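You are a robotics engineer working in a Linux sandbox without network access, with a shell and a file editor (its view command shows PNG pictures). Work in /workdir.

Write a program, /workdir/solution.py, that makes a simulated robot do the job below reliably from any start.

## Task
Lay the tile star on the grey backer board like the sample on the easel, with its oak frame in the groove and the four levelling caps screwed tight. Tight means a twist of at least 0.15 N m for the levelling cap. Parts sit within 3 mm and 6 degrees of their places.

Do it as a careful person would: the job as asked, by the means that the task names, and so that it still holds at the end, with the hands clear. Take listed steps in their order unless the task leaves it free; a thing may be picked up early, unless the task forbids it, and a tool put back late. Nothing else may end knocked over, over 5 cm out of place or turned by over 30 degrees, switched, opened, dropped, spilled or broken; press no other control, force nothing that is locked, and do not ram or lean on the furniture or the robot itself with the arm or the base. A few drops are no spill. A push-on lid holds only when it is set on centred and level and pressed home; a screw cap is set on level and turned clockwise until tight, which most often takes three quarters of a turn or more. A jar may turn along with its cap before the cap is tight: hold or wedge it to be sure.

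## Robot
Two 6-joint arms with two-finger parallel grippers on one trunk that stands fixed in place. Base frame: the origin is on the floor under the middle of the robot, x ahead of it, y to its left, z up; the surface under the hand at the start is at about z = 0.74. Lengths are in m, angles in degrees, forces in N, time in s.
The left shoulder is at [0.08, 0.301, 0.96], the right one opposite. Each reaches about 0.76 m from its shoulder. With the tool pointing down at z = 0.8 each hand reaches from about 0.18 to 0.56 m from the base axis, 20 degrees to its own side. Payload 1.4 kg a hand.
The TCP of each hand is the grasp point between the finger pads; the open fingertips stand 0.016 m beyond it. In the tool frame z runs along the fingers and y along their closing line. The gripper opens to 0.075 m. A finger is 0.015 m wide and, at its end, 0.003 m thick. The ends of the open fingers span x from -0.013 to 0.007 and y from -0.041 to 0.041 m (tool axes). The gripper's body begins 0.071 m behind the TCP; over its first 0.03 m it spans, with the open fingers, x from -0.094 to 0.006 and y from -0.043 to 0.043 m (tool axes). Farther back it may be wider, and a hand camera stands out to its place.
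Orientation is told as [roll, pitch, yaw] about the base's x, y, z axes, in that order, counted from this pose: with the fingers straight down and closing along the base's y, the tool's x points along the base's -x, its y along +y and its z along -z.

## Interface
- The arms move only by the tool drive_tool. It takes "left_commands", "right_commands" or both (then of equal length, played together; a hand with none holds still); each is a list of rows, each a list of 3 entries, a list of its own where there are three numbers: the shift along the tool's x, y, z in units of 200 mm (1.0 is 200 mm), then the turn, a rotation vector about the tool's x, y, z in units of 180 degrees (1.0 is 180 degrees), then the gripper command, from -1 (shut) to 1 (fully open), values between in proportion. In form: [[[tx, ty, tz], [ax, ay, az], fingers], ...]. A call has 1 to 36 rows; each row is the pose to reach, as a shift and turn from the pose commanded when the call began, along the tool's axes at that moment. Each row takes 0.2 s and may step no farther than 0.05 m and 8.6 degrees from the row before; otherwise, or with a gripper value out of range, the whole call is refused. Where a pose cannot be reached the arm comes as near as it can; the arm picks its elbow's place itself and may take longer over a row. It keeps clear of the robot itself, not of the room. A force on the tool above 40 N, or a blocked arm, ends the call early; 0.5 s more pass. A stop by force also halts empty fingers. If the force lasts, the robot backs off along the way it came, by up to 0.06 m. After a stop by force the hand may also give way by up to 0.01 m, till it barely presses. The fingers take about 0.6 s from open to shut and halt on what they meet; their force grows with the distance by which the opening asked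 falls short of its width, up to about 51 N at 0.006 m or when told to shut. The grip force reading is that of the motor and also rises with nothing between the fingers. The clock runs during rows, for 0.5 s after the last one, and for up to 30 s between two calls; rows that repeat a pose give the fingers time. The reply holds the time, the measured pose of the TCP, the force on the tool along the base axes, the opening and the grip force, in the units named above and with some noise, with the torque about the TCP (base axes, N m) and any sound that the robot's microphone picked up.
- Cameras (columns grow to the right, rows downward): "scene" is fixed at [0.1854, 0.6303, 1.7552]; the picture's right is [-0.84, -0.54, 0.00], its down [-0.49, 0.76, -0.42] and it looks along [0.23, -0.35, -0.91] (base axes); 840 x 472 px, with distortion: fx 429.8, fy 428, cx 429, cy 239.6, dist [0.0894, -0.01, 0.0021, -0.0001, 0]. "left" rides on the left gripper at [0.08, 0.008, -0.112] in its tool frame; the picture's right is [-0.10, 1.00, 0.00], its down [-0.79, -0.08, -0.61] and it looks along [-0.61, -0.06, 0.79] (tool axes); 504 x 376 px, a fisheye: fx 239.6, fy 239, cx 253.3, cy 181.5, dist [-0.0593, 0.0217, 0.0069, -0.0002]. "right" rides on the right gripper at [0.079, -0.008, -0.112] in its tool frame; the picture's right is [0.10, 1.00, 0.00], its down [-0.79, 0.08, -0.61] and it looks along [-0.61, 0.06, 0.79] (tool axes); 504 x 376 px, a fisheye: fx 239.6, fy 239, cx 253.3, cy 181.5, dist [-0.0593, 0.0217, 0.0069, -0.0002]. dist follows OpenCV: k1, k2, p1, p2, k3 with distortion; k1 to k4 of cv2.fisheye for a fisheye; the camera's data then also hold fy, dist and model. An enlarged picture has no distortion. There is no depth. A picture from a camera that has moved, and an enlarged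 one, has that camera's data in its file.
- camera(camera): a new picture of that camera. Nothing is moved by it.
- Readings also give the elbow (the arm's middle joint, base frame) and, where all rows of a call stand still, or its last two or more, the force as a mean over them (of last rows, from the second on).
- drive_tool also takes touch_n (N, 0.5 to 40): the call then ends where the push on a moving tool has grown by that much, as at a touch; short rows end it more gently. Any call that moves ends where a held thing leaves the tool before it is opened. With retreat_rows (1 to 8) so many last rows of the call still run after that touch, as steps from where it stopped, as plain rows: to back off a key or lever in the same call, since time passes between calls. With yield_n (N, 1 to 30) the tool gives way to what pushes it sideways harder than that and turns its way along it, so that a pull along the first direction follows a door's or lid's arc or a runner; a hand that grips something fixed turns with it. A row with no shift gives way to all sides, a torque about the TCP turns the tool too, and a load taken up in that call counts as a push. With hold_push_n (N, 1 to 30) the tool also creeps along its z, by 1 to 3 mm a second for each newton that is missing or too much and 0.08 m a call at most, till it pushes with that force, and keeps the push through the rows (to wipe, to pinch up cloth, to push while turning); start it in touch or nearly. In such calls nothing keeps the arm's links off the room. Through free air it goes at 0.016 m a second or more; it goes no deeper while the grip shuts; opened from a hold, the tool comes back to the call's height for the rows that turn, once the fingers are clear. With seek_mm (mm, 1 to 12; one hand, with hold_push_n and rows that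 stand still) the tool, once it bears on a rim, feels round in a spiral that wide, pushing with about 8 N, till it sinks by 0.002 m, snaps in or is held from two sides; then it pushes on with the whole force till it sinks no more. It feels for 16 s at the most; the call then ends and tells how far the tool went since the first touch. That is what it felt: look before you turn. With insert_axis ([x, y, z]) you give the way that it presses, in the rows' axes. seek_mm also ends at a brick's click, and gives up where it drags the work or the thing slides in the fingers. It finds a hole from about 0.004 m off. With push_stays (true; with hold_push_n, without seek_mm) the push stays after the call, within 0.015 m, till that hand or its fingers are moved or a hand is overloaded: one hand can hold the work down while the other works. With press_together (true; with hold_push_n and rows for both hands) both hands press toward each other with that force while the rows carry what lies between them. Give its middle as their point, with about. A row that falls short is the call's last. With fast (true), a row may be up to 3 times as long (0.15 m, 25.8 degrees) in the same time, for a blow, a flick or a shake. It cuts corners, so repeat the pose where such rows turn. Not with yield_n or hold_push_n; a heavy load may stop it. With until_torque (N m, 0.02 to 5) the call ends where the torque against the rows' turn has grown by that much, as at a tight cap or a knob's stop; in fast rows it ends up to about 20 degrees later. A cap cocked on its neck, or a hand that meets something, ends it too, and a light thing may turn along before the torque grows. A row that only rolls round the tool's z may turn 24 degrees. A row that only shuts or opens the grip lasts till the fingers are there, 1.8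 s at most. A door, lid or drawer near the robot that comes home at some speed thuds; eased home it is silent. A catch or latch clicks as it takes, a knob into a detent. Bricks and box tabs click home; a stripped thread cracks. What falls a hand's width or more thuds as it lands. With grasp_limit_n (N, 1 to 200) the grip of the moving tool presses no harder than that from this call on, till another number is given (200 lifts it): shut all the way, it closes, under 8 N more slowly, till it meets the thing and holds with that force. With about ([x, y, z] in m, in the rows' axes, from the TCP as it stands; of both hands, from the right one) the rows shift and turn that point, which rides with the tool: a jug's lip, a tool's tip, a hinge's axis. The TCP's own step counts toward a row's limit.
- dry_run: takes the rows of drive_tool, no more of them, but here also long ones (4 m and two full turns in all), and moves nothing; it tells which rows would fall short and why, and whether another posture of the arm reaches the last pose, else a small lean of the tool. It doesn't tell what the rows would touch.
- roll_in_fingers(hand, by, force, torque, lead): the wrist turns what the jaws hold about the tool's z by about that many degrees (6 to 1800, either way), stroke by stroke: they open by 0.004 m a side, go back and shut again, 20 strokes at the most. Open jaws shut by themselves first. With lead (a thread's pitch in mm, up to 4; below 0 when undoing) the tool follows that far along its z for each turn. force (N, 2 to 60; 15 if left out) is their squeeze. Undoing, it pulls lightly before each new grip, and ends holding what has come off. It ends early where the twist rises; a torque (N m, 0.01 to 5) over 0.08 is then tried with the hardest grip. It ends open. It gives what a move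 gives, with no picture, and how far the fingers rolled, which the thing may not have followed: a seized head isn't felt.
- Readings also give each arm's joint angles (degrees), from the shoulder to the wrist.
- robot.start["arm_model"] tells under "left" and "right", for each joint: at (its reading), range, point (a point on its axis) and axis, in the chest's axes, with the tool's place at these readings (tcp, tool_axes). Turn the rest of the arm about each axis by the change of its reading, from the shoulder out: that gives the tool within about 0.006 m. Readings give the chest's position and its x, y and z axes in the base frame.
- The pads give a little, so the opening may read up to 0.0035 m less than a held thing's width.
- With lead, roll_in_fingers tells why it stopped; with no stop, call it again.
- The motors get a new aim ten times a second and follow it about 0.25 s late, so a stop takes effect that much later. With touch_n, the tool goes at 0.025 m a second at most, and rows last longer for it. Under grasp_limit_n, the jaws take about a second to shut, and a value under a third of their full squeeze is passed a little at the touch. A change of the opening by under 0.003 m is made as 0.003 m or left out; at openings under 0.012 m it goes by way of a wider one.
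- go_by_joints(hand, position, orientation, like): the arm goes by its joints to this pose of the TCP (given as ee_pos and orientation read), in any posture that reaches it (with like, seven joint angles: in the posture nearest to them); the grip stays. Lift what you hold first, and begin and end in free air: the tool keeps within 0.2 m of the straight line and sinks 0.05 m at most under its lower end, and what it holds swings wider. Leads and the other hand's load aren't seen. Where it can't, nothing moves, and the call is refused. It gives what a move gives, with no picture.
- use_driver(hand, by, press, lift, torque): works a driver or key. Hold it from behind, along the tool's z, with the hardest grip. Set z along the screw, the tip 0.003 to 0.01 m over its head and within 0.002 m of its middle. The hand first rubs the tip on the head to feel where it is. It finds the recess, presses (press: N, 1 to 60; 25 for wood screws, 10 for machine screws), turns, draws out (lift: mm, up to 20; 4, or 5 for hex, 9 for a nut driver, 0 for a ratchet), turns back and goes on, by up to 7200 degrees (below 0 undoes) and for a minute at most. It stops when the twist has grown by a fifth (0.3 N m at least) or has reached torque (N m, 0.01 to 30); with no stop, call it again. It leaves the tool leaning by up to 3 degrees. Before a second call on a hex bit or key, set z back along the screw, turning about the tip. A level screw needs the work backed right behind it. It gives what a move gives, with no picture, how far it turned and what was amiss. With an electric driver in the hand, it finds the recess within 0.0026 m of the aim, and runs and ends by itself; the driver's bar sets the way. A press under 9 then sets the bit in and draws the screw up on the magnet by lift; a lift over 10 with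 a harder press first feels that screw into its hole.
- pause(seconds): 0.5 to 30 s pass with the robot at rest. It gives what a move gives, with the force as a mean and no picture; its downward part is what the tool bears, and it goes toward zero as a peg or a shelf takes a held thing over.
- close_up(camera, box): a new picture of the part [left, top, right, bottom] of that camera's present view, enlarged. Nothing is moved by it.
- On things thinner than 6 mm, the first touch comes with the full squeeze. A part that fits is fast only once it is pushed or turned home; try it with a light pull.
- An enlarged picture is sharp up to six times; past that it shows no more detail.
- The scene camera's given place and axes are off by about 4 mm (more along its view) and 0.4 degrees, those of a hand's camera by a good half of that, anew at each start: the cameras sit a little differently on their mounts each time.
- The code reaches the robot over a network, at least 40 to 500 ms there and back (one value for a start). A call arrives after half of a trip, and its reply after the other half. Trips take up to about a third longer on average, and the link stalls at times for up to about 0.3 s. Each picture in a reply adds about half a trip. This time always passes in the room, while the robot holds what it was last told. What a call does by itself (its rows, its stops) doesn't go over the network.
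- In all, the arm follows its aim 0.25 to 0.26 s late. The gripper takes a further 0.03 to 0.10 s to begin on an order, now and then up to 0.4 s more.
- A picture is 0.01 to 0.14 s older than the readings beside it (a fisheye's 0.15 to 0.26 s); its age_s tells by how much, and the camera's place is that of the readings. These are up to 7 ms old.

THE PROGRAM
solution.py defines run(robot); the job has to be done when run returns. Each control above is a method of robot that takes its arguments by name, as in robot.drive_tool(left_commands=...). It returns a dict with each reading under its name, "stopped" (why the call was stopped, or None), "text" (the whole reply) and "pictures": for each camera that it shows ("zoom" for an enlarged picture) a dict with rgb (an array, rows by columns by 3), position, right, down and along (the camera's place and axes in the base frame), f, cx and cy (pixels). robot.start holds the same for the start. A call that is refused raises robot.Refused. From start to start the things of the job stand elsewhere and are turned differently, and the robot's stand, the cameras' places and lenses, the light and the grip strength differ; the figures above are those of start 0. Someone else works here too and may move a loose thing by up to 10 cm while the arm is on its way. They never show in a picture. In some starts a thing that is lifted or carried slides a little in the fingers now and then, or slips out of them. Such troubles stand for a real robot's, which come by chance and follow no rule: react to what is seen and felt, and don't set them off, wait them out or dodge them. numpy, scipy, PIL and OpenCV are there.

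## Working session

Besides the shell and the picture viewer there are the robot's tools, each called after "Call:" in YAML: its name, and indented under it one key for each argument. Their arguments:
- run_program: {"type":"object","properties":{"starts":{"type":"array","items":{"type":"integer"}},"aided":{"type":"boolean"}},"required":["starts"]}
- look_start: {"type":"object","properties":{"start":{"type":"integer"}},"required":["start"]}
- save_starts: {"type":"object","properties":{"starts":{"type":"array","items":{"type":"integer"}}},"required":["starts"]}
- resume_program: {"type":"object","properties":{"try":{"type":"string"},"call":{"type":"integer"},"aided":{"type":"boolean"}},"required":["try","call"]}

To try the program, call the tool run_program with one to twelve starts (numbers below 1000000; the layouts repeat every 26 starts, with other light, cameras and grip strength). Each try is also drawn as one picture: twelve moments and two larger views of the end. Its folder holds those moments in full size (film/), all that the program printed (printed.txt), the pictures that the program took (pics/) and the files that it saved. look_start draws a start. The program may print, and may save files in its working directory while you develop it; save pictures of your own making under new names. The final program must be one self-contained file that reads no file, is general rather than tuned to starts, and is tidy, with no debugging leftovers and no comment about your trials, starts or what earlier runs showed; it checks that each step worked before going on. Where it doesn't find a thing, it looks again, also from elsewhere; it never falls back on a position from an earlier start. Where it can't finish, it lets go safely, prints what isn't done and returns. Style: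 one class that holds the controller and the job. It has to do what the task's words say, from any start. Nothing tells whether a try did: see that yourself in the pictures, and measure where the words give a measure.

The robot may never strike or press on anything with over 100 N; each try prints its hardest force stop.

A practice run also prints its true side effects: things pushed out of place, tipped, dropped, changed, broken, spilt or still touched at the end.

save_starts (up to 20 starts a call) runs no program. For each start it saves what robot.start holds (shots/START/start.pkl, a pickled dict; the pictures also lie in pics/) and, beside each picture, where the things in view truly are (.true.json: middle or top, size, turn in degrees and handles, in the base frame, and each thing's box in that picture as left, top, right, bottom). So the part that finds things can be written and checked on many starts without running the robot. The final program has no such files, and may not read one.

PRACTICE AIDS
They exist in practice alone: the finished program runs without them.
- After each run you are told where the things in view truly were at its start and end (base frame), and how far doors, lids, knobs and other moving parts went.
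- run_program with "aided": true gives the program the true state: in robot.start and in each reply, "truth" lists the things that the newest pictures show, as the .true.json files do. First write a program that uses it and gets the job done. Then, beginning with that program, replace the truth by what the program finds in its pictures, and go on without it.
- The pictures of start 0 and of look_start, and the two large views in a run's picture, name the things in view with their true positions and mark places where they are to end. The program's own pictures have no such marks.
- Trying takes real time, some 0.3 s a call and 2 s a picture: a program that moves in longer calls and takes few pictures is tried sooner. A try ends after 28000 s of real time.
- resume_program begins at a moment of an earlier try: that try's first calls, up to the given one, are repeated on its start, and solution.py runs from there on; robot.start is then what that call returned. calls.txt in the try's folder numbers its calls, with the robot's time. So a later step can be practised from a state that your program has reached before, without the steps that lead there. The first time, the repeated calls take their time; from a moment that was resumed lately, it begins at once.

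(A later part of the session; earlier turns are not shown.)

View /workdir/v/a.png

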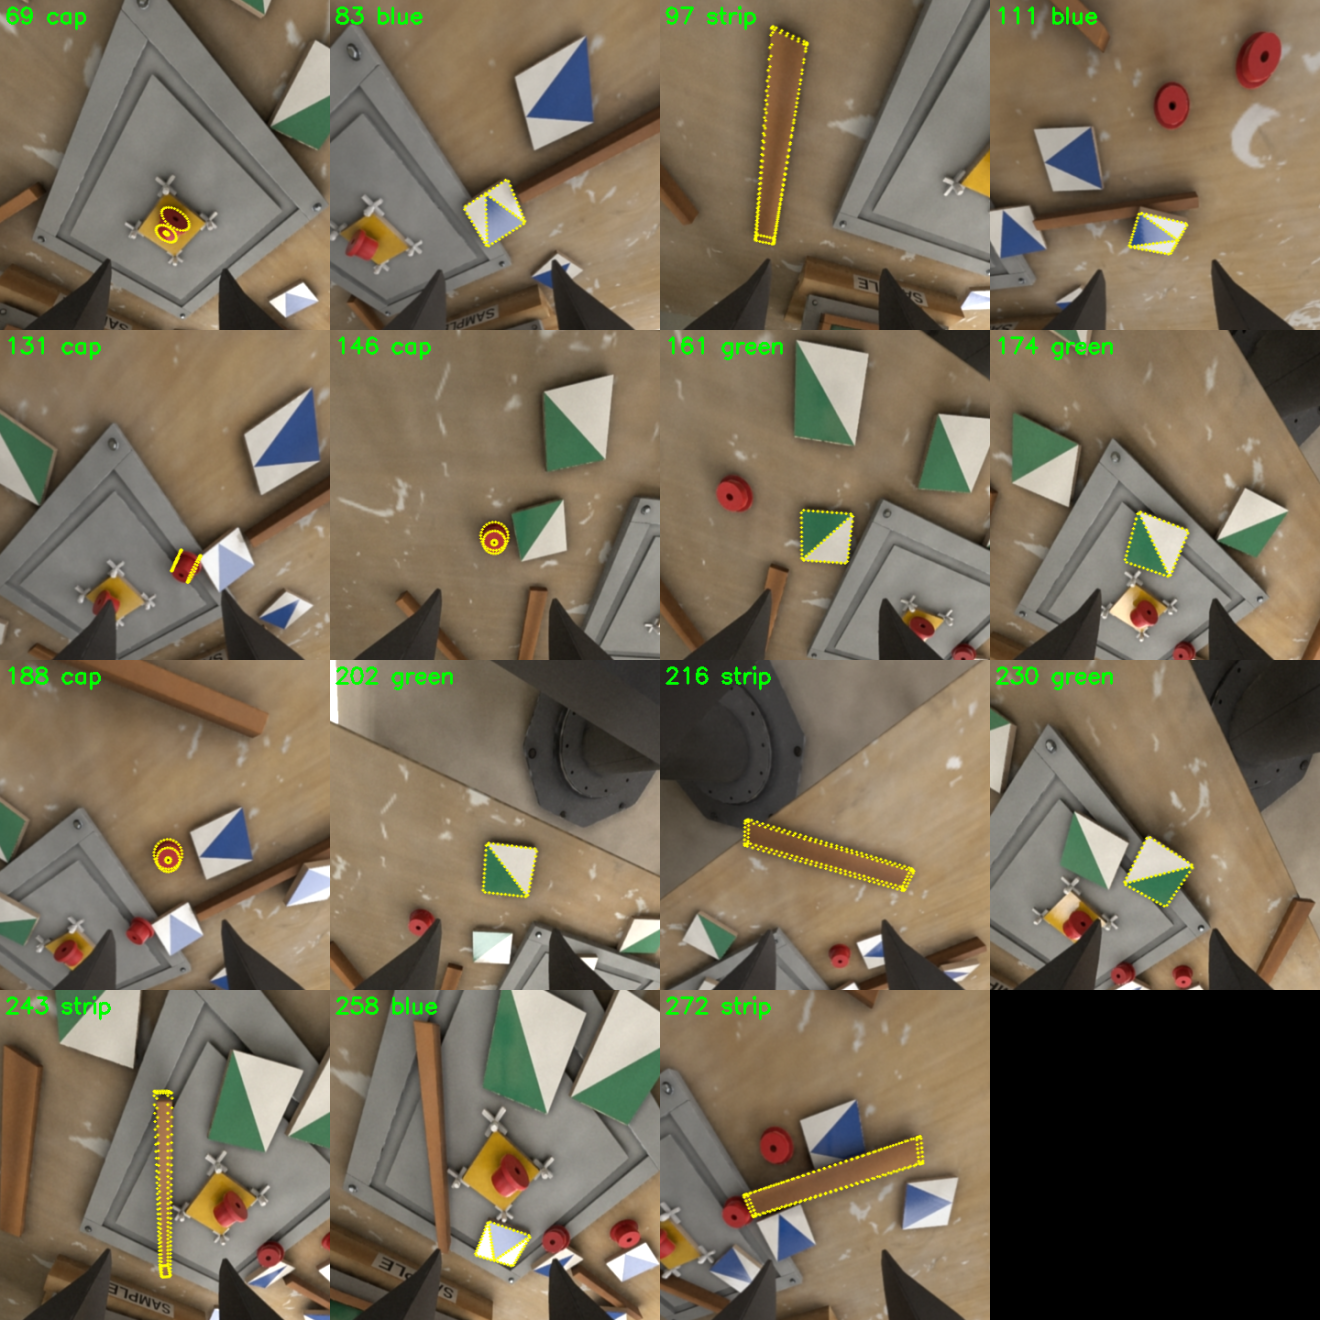

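```bash
cd /workdir && wc -l src/*.py && cat src/a_head.py src/b_shapes.py
```

```text
   220 src/a_head.py
   152 src/b_shapes.py
   570 src/c_see.py
   152 src/d_move.py
   386 src/e_plan.py
    76 src/f_start.py
   222 src/g_hold.py
   138 src/h_job.py
     4 src/z_run.py
  1920 total
"""Lay the tile star on the backer board, frame it and screw on the levelling caps.

Lengths are in metres and angles in radians. Poses are 4 x 4 matrices in the base frame.
A part's own frame has its origin under its middle; the board's lies on top of its bed.
"""
from functools import cache
from itertools import product
from types import SimpleNamespace

import cv2
import numpy as np
from scipy.spatial.transform import Rotation

MM = 0.001
DEG = np.pi / 180
UP = np.array([0.0, 0.0, 1.0])

# The arms and their cameras.
SIDE = {"left": 1, "right": -1}
DOWN = np.diag([-1.0, 1.0, -1.0])
UPPER_ARM = 0.264
FOREARM = np.array([0.245, 0.0, 0.06])
WRIST = 0.074
HAND = np.array([-0.044, 0.0, -0.1663])
JOINT_LOW = np.array([-148, -88, 2, -88, -88, -118]) * DEG
JOINT_HIGH = np.array([148, 118, 175, 88, 88, 118]) * DEG
OPEN = 75 * MM
TIP = 15.5 * MM
WIDE_VIEW = [100, 0, 405, 250]
FINGER_VIEW = [170, 100, 336, 266]
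NEAR_VIEW = [130, 20, 375, 265]

# The board and the parts.
TABLE = 0.74
BED_HEIGHT = 16.5 * MM
PITCH = 61 * MM
THREAD = 4 * MM
THREAD_TURN = 4 * 2 * np.pi
TIGHT = 0.45
SAMPLE_HEIGHT = 0.157
SAMPLE_TILT = 60 * DEG
TILES = ("blue", "green")
NAME = {"blue": "blue tile", "green": "green tile", "strip": "frame strip", "cap": "levelling cap"}
SIZE = {
    "blue": np.array([56, 56, 10]) * MM,
    "green": np.array([56, 56, 10]) * MM,
    "strip": np.array([191, 12, 24]) * MM,
    "cap": np.array([33, 33, 22]) * MM,
}
LAID_TILE = np.array([(-23, -23, 0), (23, 23, 10)]) * MM
SYMMETRY = {"blue": 1, "green": 1, "strip": 2, "cap": 16}
WEIGHT = {"blue": 0.75, "green": 0.75, "strip": 0.35, "cap": 0.1}
GRIP_HEIGHT = {"blue": 3 * MM, "green": 3 * MM, "strip": 17 * MM, "cap": 10.5 * MM}
OPENING = {"blue": OPEN, "green": OPEN, "strip": 34 * MM, "cap": 50 * MM}
HELD_OPENING = {"blue": 55 * MM, "green": 55 * MM, "strip": 11 * MM, "cap": 24 * MM}
RELEASE = {"blue": 59.5 * MM, "green": 59.5 * MM, "strip": 22 * MM, "cap": 36 * MM}
STRIP_TILTS = (5 * DEG, 8 * DEG)
STEEP = 19 * DEG
CAGE = 21.7 * MM
HOVER = 35 * MM
AWKWARD = {"blue": 6.0, "green": 6.0, "strip": 20.0, "cap": 6.0}
GOOD_FIT = {"blue": 0.75, "green": 0.75, "strip": 0.6, "cap": 0.55}


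def rx(angle):
    c, s = np.cos(angle), np.sin(angle)
    return np.array([[1, 0, 0], [0, c, -s], [0, s, c]])


def ry(angle):
    c, s = np.cos(angle), np.sin(angle)
    return np.array([[c, 0, s], [0, 1, 0], [-s, 0, c]])


def rz(angle):
    c, s = np.cos(angle), np.sin(angle)
    return np.array([[c, -s, 0], [s, c, 0], [0, 0, 1]])


def pose(turn=np.eye(3), place=(0, 0, 0)):
    result = np.eye(4)
    result[:3, :3], result[:3, 3] = turn, place
    return result


def shift(x=0.0, y=0.0, z=0.0):
    return pose(place=(x, y, z))


def turned(turn, pivot):
    """A turn about a point."""
    return pose(turn, pivot - turn @ pivot)


def flat(place, z, yaw):
    """A level pose."""
    return pose(rz(yaw), (place[0], place[1], z))


def inverse(frame):
    return pose(frame[:3, :3].T, -frame[:3, :3].T @ frame[:3, 3])


def apply(frame, points):
    return np.asarray(points) @ frame[:3, :3].T + frame[:3, 3]


def yaw_of(frame):
    return np.arctan2(frame[1, 0], frame[0, 0])


def from_twist(twist):
    """The pose of a rotation vector and a shift."""
    return pose(cv2.Rodrigues(np.asarray(twist[:3], float))[0], twist[3:])


def to_twist(frame):
    return np.r_[Rotation.from_matrix(frame[:3, :3]).as_rotvec(), frame[:3, 3]]


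def unit(vectors):
    return vectors / (np.linalg.norm(vectors, axis=-1, keepdims=True) + 1e-12)


def arm_chain(hand, q):
    """The joints' points and axes, and the tool's pose, at the joint angles q."""
    base = np.array([0.06, 0.3 * SIDE[hand], 0.96])
    swing = rz(q[0])
    shoulder = base + swing[:, 0] * 0.02
    elbow = shoulder + swing @ ry(q[1])[:, 2] * UPPER_ARM
    wrist = elbow + swing @ ry(q[1] + q[2] - np.pi / 2) @ FOREARM
    pitched = swing @ ry(q[1] + q[2] + q[3] - np.pi)
    centre = wrist - pitched[:, 2] * WRIST
    spun = pitched @ rx(q[4]) @ rz(q[5])
    points = np.array([base, shoulder, elbow, wrist, centre, centre])
    axes = np.array([UP, swing[:, 1], swing[:, 1], swing[:, 1], pitched[:, 0], spun[:, 2]])
    return points, axes, pose(spun @ DOWN, centre + spun @ HAND)


def arm_joints(hand, tool):
    """The joint angles for a tool pose; beyond reach, those of the stretched arm. Also the reach to spare."""
    spun = tool[:3, :3] @ DOWN
    centre = tool[:3, 3] - spun @ HAND - [0.06, 0.3 * SIDE[hand], 0.96]
    swing = np.arctan2(centre[1], centre[0])
    spun = rz(-swing) @ spun
    roll, pitch = -np.arcsin(np.clip(spun[1, 2], -1, 1)), np.arctan2(spun[0, 2], spun[2, 2])
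    rest = rx(-roll) @ ry(-pitch) @ spun
    out = np.hypot(centre[0], centre[1]) - 0.02 + WRIST * np.sin(pitch)
    up = centre[2] + WRIST * np.cos(pitch)
    fore, span = np.hypot(FOREARM[0], FOREARM[2]), np.hypot(out, up)
    bend = np.arccos(np.clip((span**2 - UPPER_ARM**2 - fore**2) / (2 * UPPER_ARM * fore), -1, 1))
    lift = np.arctan2(out, up) - np.arctan2(fore * np.sin(bend), UPPER_ARM + fore * np.cos(bend))
    elbow = bend + np.arctan2(FOREARM[2], FOREARM[0])
    q = [swing, lift, elbow, pitch + np.pi - lift - elbow, roll, np.arctan2(rest[1, 0], rest[0, 0])]
    return np.array(q), UPPER_ARM + fore - span


def outline(lines, spacing, fewest=1):
    """Points along edges. A line is (start, end, normal, normal), with the normals of its two faces."""
    rows = []
    for start, end, first, second in lines:
        start, end = np.array(start) * MM, np.array(end) * MM
        count = max(fewest, round(np.linalg.norm(end - start) / spacing))
        for part in (np.arange(count) + 0.5) / count:
            rows.append([start + (end - start) * part, unit(end - start), first, second])
    return np.array(rows, float)


def rectangle(x, y, z, foot=False):
    """The edges of a level rectangle with the half sides x and y (mm): a box's top, or its foot."""
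    corners = [(x, -y, z), (x, y, z), (-x, y, z), (-x, -y, z)]
    normals = [rz(k * np.pi / 2)[:, 0] for k in range(4)]
    return [(corners[k], corners[(k + 1) % 4], normals[k], -UP if foot else UP) for k in range(4)]


def circle(radius, z, count, foot=False):
    lines = []
    for angle in np.arange(count) * 2 * np.pi / count:
        out, along = rz(angle)[:, 0], rz(angle)[:, 1]
        point = out * radius + UP * z
        lines.append((point - along, point + along, out, -UP if foot else UP))
    return lines


def moved_edges(frame, edges):
    return edges @ frame[:3, :3].T + np.outer([1, 0, 0, 0], frame[:3, 3])


def fingertip_lines():
    """The outlines of the open fingertips as the hand's camera sees them."""
    corners = np.array([(6.1, 47.3, -20), (6.1, 43.4, -2), (6.1, 40.4, 15.5), (6.1, 37.5, 15.5), (-5, 37.5, 15.5),
                        (-18.5, 37.5, 0), (-28.4, 37.5, -16)])
    return [(start * [1, side, 1], end * [1, side, 1], -UP, -UP)
            for side in (1, -1) for start, end in zip(corners, corners[1:])]


def strip_lines(x=95.4, y=5.9, z=24):
    uprights = [((a * x, b * y, 0), (a * x, b * y, z), (a, 0, 0), (0, b, 0)) for a, b in product((1, -1), repeat=2)]
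    return rectangle(x, y, z) + rectangle(x, y, 0, foot=True) + uprights


def sample_lines():
    """The edges of the finished star."""
    lines = rectangle(125, 125, 0) + rectangle(102, 102, 19) + rectangle(90, 90, 19)
    pattern = [((38, 25.5, 10), (89, 0, 10)), ((38, -25.5, 10), (89, 0, 10)), ((33, 89, 10), (89, 33, 10))]
    return lines + [(rz(k * np.pi / 2) @ start, rz(k * np.pi / 2) @ end, UP, UP)
                    for k in range(4) for start, end in pattern] * 2


EDGES = {
    "fingers": outline(fingertip_lines(), 2 * MM),
    "sample": outline(sample_lines(), 12 * MM),
    "board": outline(
        rectangle(28, 28, 10) * 2 + rectangle(89.5, 89.5, 0) + rectangle(102.5, 102.5, 0) + rectangle(125, 125, 0),
        10 * MM),
    "blue": outline(rectangle(28, 28, 10) + [((-28, s, 10), (28, 0, 10), UP, UP) for s in (-28, 28)], 5 * MM),
    "green": outline(rectangle(28, 28, 10) + [((-28, 28, 10), (28, -28, 10), UP, UP)], 5 * MM),
    "strip": outline(strip_lines(), 6 * MM, 6),
    "cap": outline(circle(12.5, 22.1, 28) + circle(2.85, 22.1, 10) + circle(16.3, 0, 28, foot=True), 4 * MM),
}


def block(frame, low, high):
    """A solid box between two corners given in a frame, as (pose of its middle, half sides)."""
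    low, high = np.array(low, float), np.array(high, float)
    return frame @ shift(*(low + high) / 2), (high - low) / 2


def part_block(kind, frame):
    size = SIZE[kind]
    return block(frame, size * [-0.5, -0.5, 0], size * [0.5, 0.5, 1])


def middle_of(kind, frame):
    return apply(frame, SIZE[kind] * [0, 0, 0.5])


def standing(kind, frame):
    """Whether a part has its top side up, more or less."""
    return frame[2, 2] > (0.75 if kind == "strip" else 0.5)


def settled(kind, frame):
    """A pose made exact where the part stands on the table. A strip's top is the narrow side that is uppermost."""
    if kind == "strip" and frame[2, 2] < 0:
        frame = frame @ turned(rx(np.pi), SIZE[kind] * [0, 0, 0.5])
    heights = apply(frame, FOOTPRINT[kind])[:, 2] - TABLE
    level = frame[2, 2] > 0.995 and np.abs(heights).max() < 4.5 * MM
    return flat(frame[:2, 3], TABLE, yaw_of(frame)) if level else frame


def hidden(points, eye, blocks):
    """Which points lie behind one of the blocks, seen from the eye."""
    result = np.zeros(len(points), bool)
    for frame, half in blocks:
        into = inverse(frame)
        start = apply(into, points)
        ray = apply(into, eye) - start + 1e-9
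        first, second = (-half - start) / ray, (half - start) / ray
        enter, leave = np.minimum(first, second).max(1), np.maximum(first, second).min(1)
        result |= (leave > np.maximum(enter, 0.02)) & (enter < 1)
    return result


def gaps(points, blocks):
    """How far each point lies outside the nearest of the blocks."""
    if not len(blocks) or not len(points):
        return np.ones(len(points))
    frames, halves = np.array([frame for frame, _ in blocks]), np.array([half for _, half in blocks])
    out = np.abs((points - frames[:, None, :3, 3]) @ frames[:, :3, :3]) - halves[:, None]
    return (np.linalg.norm(np.maximum(out, 0), axis=2) + np.minimum(out.max(2), 0)).min(0)


def shell(low, high, spacing):
    """Points on the faces of a box."""
    axes = [np.linspace(a, b, int((b - a) / spacing) + 2) for a, b in zip(low, high)]
    points = np.array(list(product(*axes)))
    return points[np.any((points == low) | (points == high), axis=1)]


# Sections of a finger: the tool's z, the x of its sloping back, and its thickness.
FINGER = np.array([(-75, -94, 28), (-62, -94, 28), (-40, -58, 18), (-20, -33, 10), (0, -19, 5.7), (TIP / MM, -5, 3)]) * MM


def finger_hulls(opening):
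    """The corners of the convex pieces that make up the fingers, in the tool's frame."""
    return np.array([[(x, side * (opening / 2 + y), z) for z, back, thick in FINGER[k:k + 2]
                      for x in (6.5 * MM, back) for y in (0, thick)]
                     for side, k in product((1, -1), range(len(FINGER) - 1))])


def finger_points():
    """Points on both shut fingers, and the side to which each opens."""
    rows = []
    for z in TIP - np.r_[0:24:4, 24:80:9] * MM:
        back, thick = (np.interp(z, FINGER[:, 0], FINGER[:, k]) for k in (1, 2))
        rows += [(x, side * y, z, side) for x in np.linspace(back, 6.2 * MM, 4 + int(-back / 0.012))
                 for y in (0, thick) for side in (1, -1)]
    return np.array(rows)


FINGER_POINTS = finger_points()
PALM_POINTS = shell((-0.094, -0.046, -0.13), (0.008, 0.046, -0.064), 0.018)
CAMERA_POINTS = shell((-0.021, -0.021, -0.04), (0.021, 0.021, 0.002), 0.012)
PART_POINTS = {kind: shell(size * [-0.5, -0.5, 0], size * [0.5, 0.5, 1], 0.011) for kind, size in SIZE.items()}
PART_POINTS["cap"] = np.array([point for point, *_ in circle(16.5, 0, 12) + circle(12.5, 22, 12)]) * MM
FOOTPRINT = {kind: points[points[:, 2] == 0] for kind, points in PART_POINTS.items()}
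SLOT = {
    "blue": shift(PITCH),
    "green": shift(PITCH, PITCH),
    "strip": shift(96 * MM, 6.25 * MM, -5 * MM) @ pose(rz(np.pi / 2)),
    "cap": shift(PITCH / 2, PITCH / 2, 10 * MM),
}


def gravity_torques(points, axes, tool):
    """A rough measure of the load on each joint, in N m."""
    centres = np.array([(points[1] + points[2]) / 2, (points[2] + points[3]) / 2, (points[3] + points[4]) / 2,
                        points[4], apply(tool, [-0.04, 0, -0.09])])
    weights = -9.81 * np.array([1.5, 1.0, 0.45, 0.4, 0.6])
    arms = centres[None] - points[:, None]
    moments = (arms[..., 1] * axes[:, :1] - arms[..., 0] * axes[:, 1:2]) * weights
    return (moments * (np.arange(1, 6) >= np.arange(6)[:, None])).sum(1)


# What calibration finds for each arm: joint offsets, the camera mount's twist, sag under load,
# play in the base joint and the shift of the arm's base.
OFFSET, MOUNT, SAG, PLAY, BASE = slice(0, 6), slice(6, 12), slice(12, 18), 18, slice(19, 22)
ERROR_USUAL = np.r_[np.array([0, -1.8, 1.7, 1, 0, 0]) * DEG, np.zeros(6),
                    np.array([0, 0.11, -0.18, 0.89, 1.8, 0]) * DEG, 0.14 * DEG, np.array([8, 0, 0]) * MM]
ERROR_SPREAD = np.r_[np.array([0.5, 0.8, 0.8, 3, 2, 3]) * DEG, [0.3 * DEG] * 3, [3 * MM] * 3,
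                     np.array([0.01, 0.04, 0.08, 0.15, 0.3, 0.1]) * DEG, 0.03 * DEG, np.array([12, 4, 8]) * MM]
STIFFNESS = np.array([80, 80, 80, 20, 10, 10])
FRICTION = np.array([0.16, 0.34, 0.17, 0.2, 0.23, 0.22]) * DEG

# Views of the table: bearing (degrees, outward), radius, height and lean (degrees) of the tool.
SURVEY = [(-25, 0.31, 0.97, -2), (-18, 0.48, 0.93, 22), (10, 0.48, 0.93, 22), (38, 0.48, 0.93, 22), (25, 0.31, 0.97, -2)]


class Setback(Exception):
    """A step did not work and has to be planned anew."""


class Unfinished(Exception):
    """The job cannot go on."""


class TileStar:
    """Sees, plans and moves, and with that lays the tile star."""

    def __init__(self, robot):
        self.robot = robot
        self.arms = {}
        for hand in SIDE:
            tool = self.tool_reading(robot.start, hand)
            self.arms[hand] = SimpleNamespace(
                mount=inverse(tool) @ self.camera_reading(robot.start["pictures"][hand]),
                error=ERROR_USUAL.copy(), usual=ERROR_USUAL.copy(), spread=ERROR_SPREAD.copy(),
                q=arm_joints(hand, tool)[0], aim=tool, in_sync=False, play=0.0,
                opening=OPEN, grip=1.0, held=None, parked=False)
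        self.sightings = []
        self.board = None
        self.easel = None
        self.parts = []
        self.extent = np.array([(-0.125, -0.125), (0.125, 0.125)])
        self.doubts = []
        self.failures = []
        self.inspected = False
        self.suspect = False
        self.slots = [SimpleNamespace(kind=kind, quarter=quarter, frame=pose(rz(quarter * np.pi / 2)) @ frame,
                                      part=None, early=False, turned=0.0, tight=False)
                      for kind, frame in SLOT.items() for quarter in range(4)]
```

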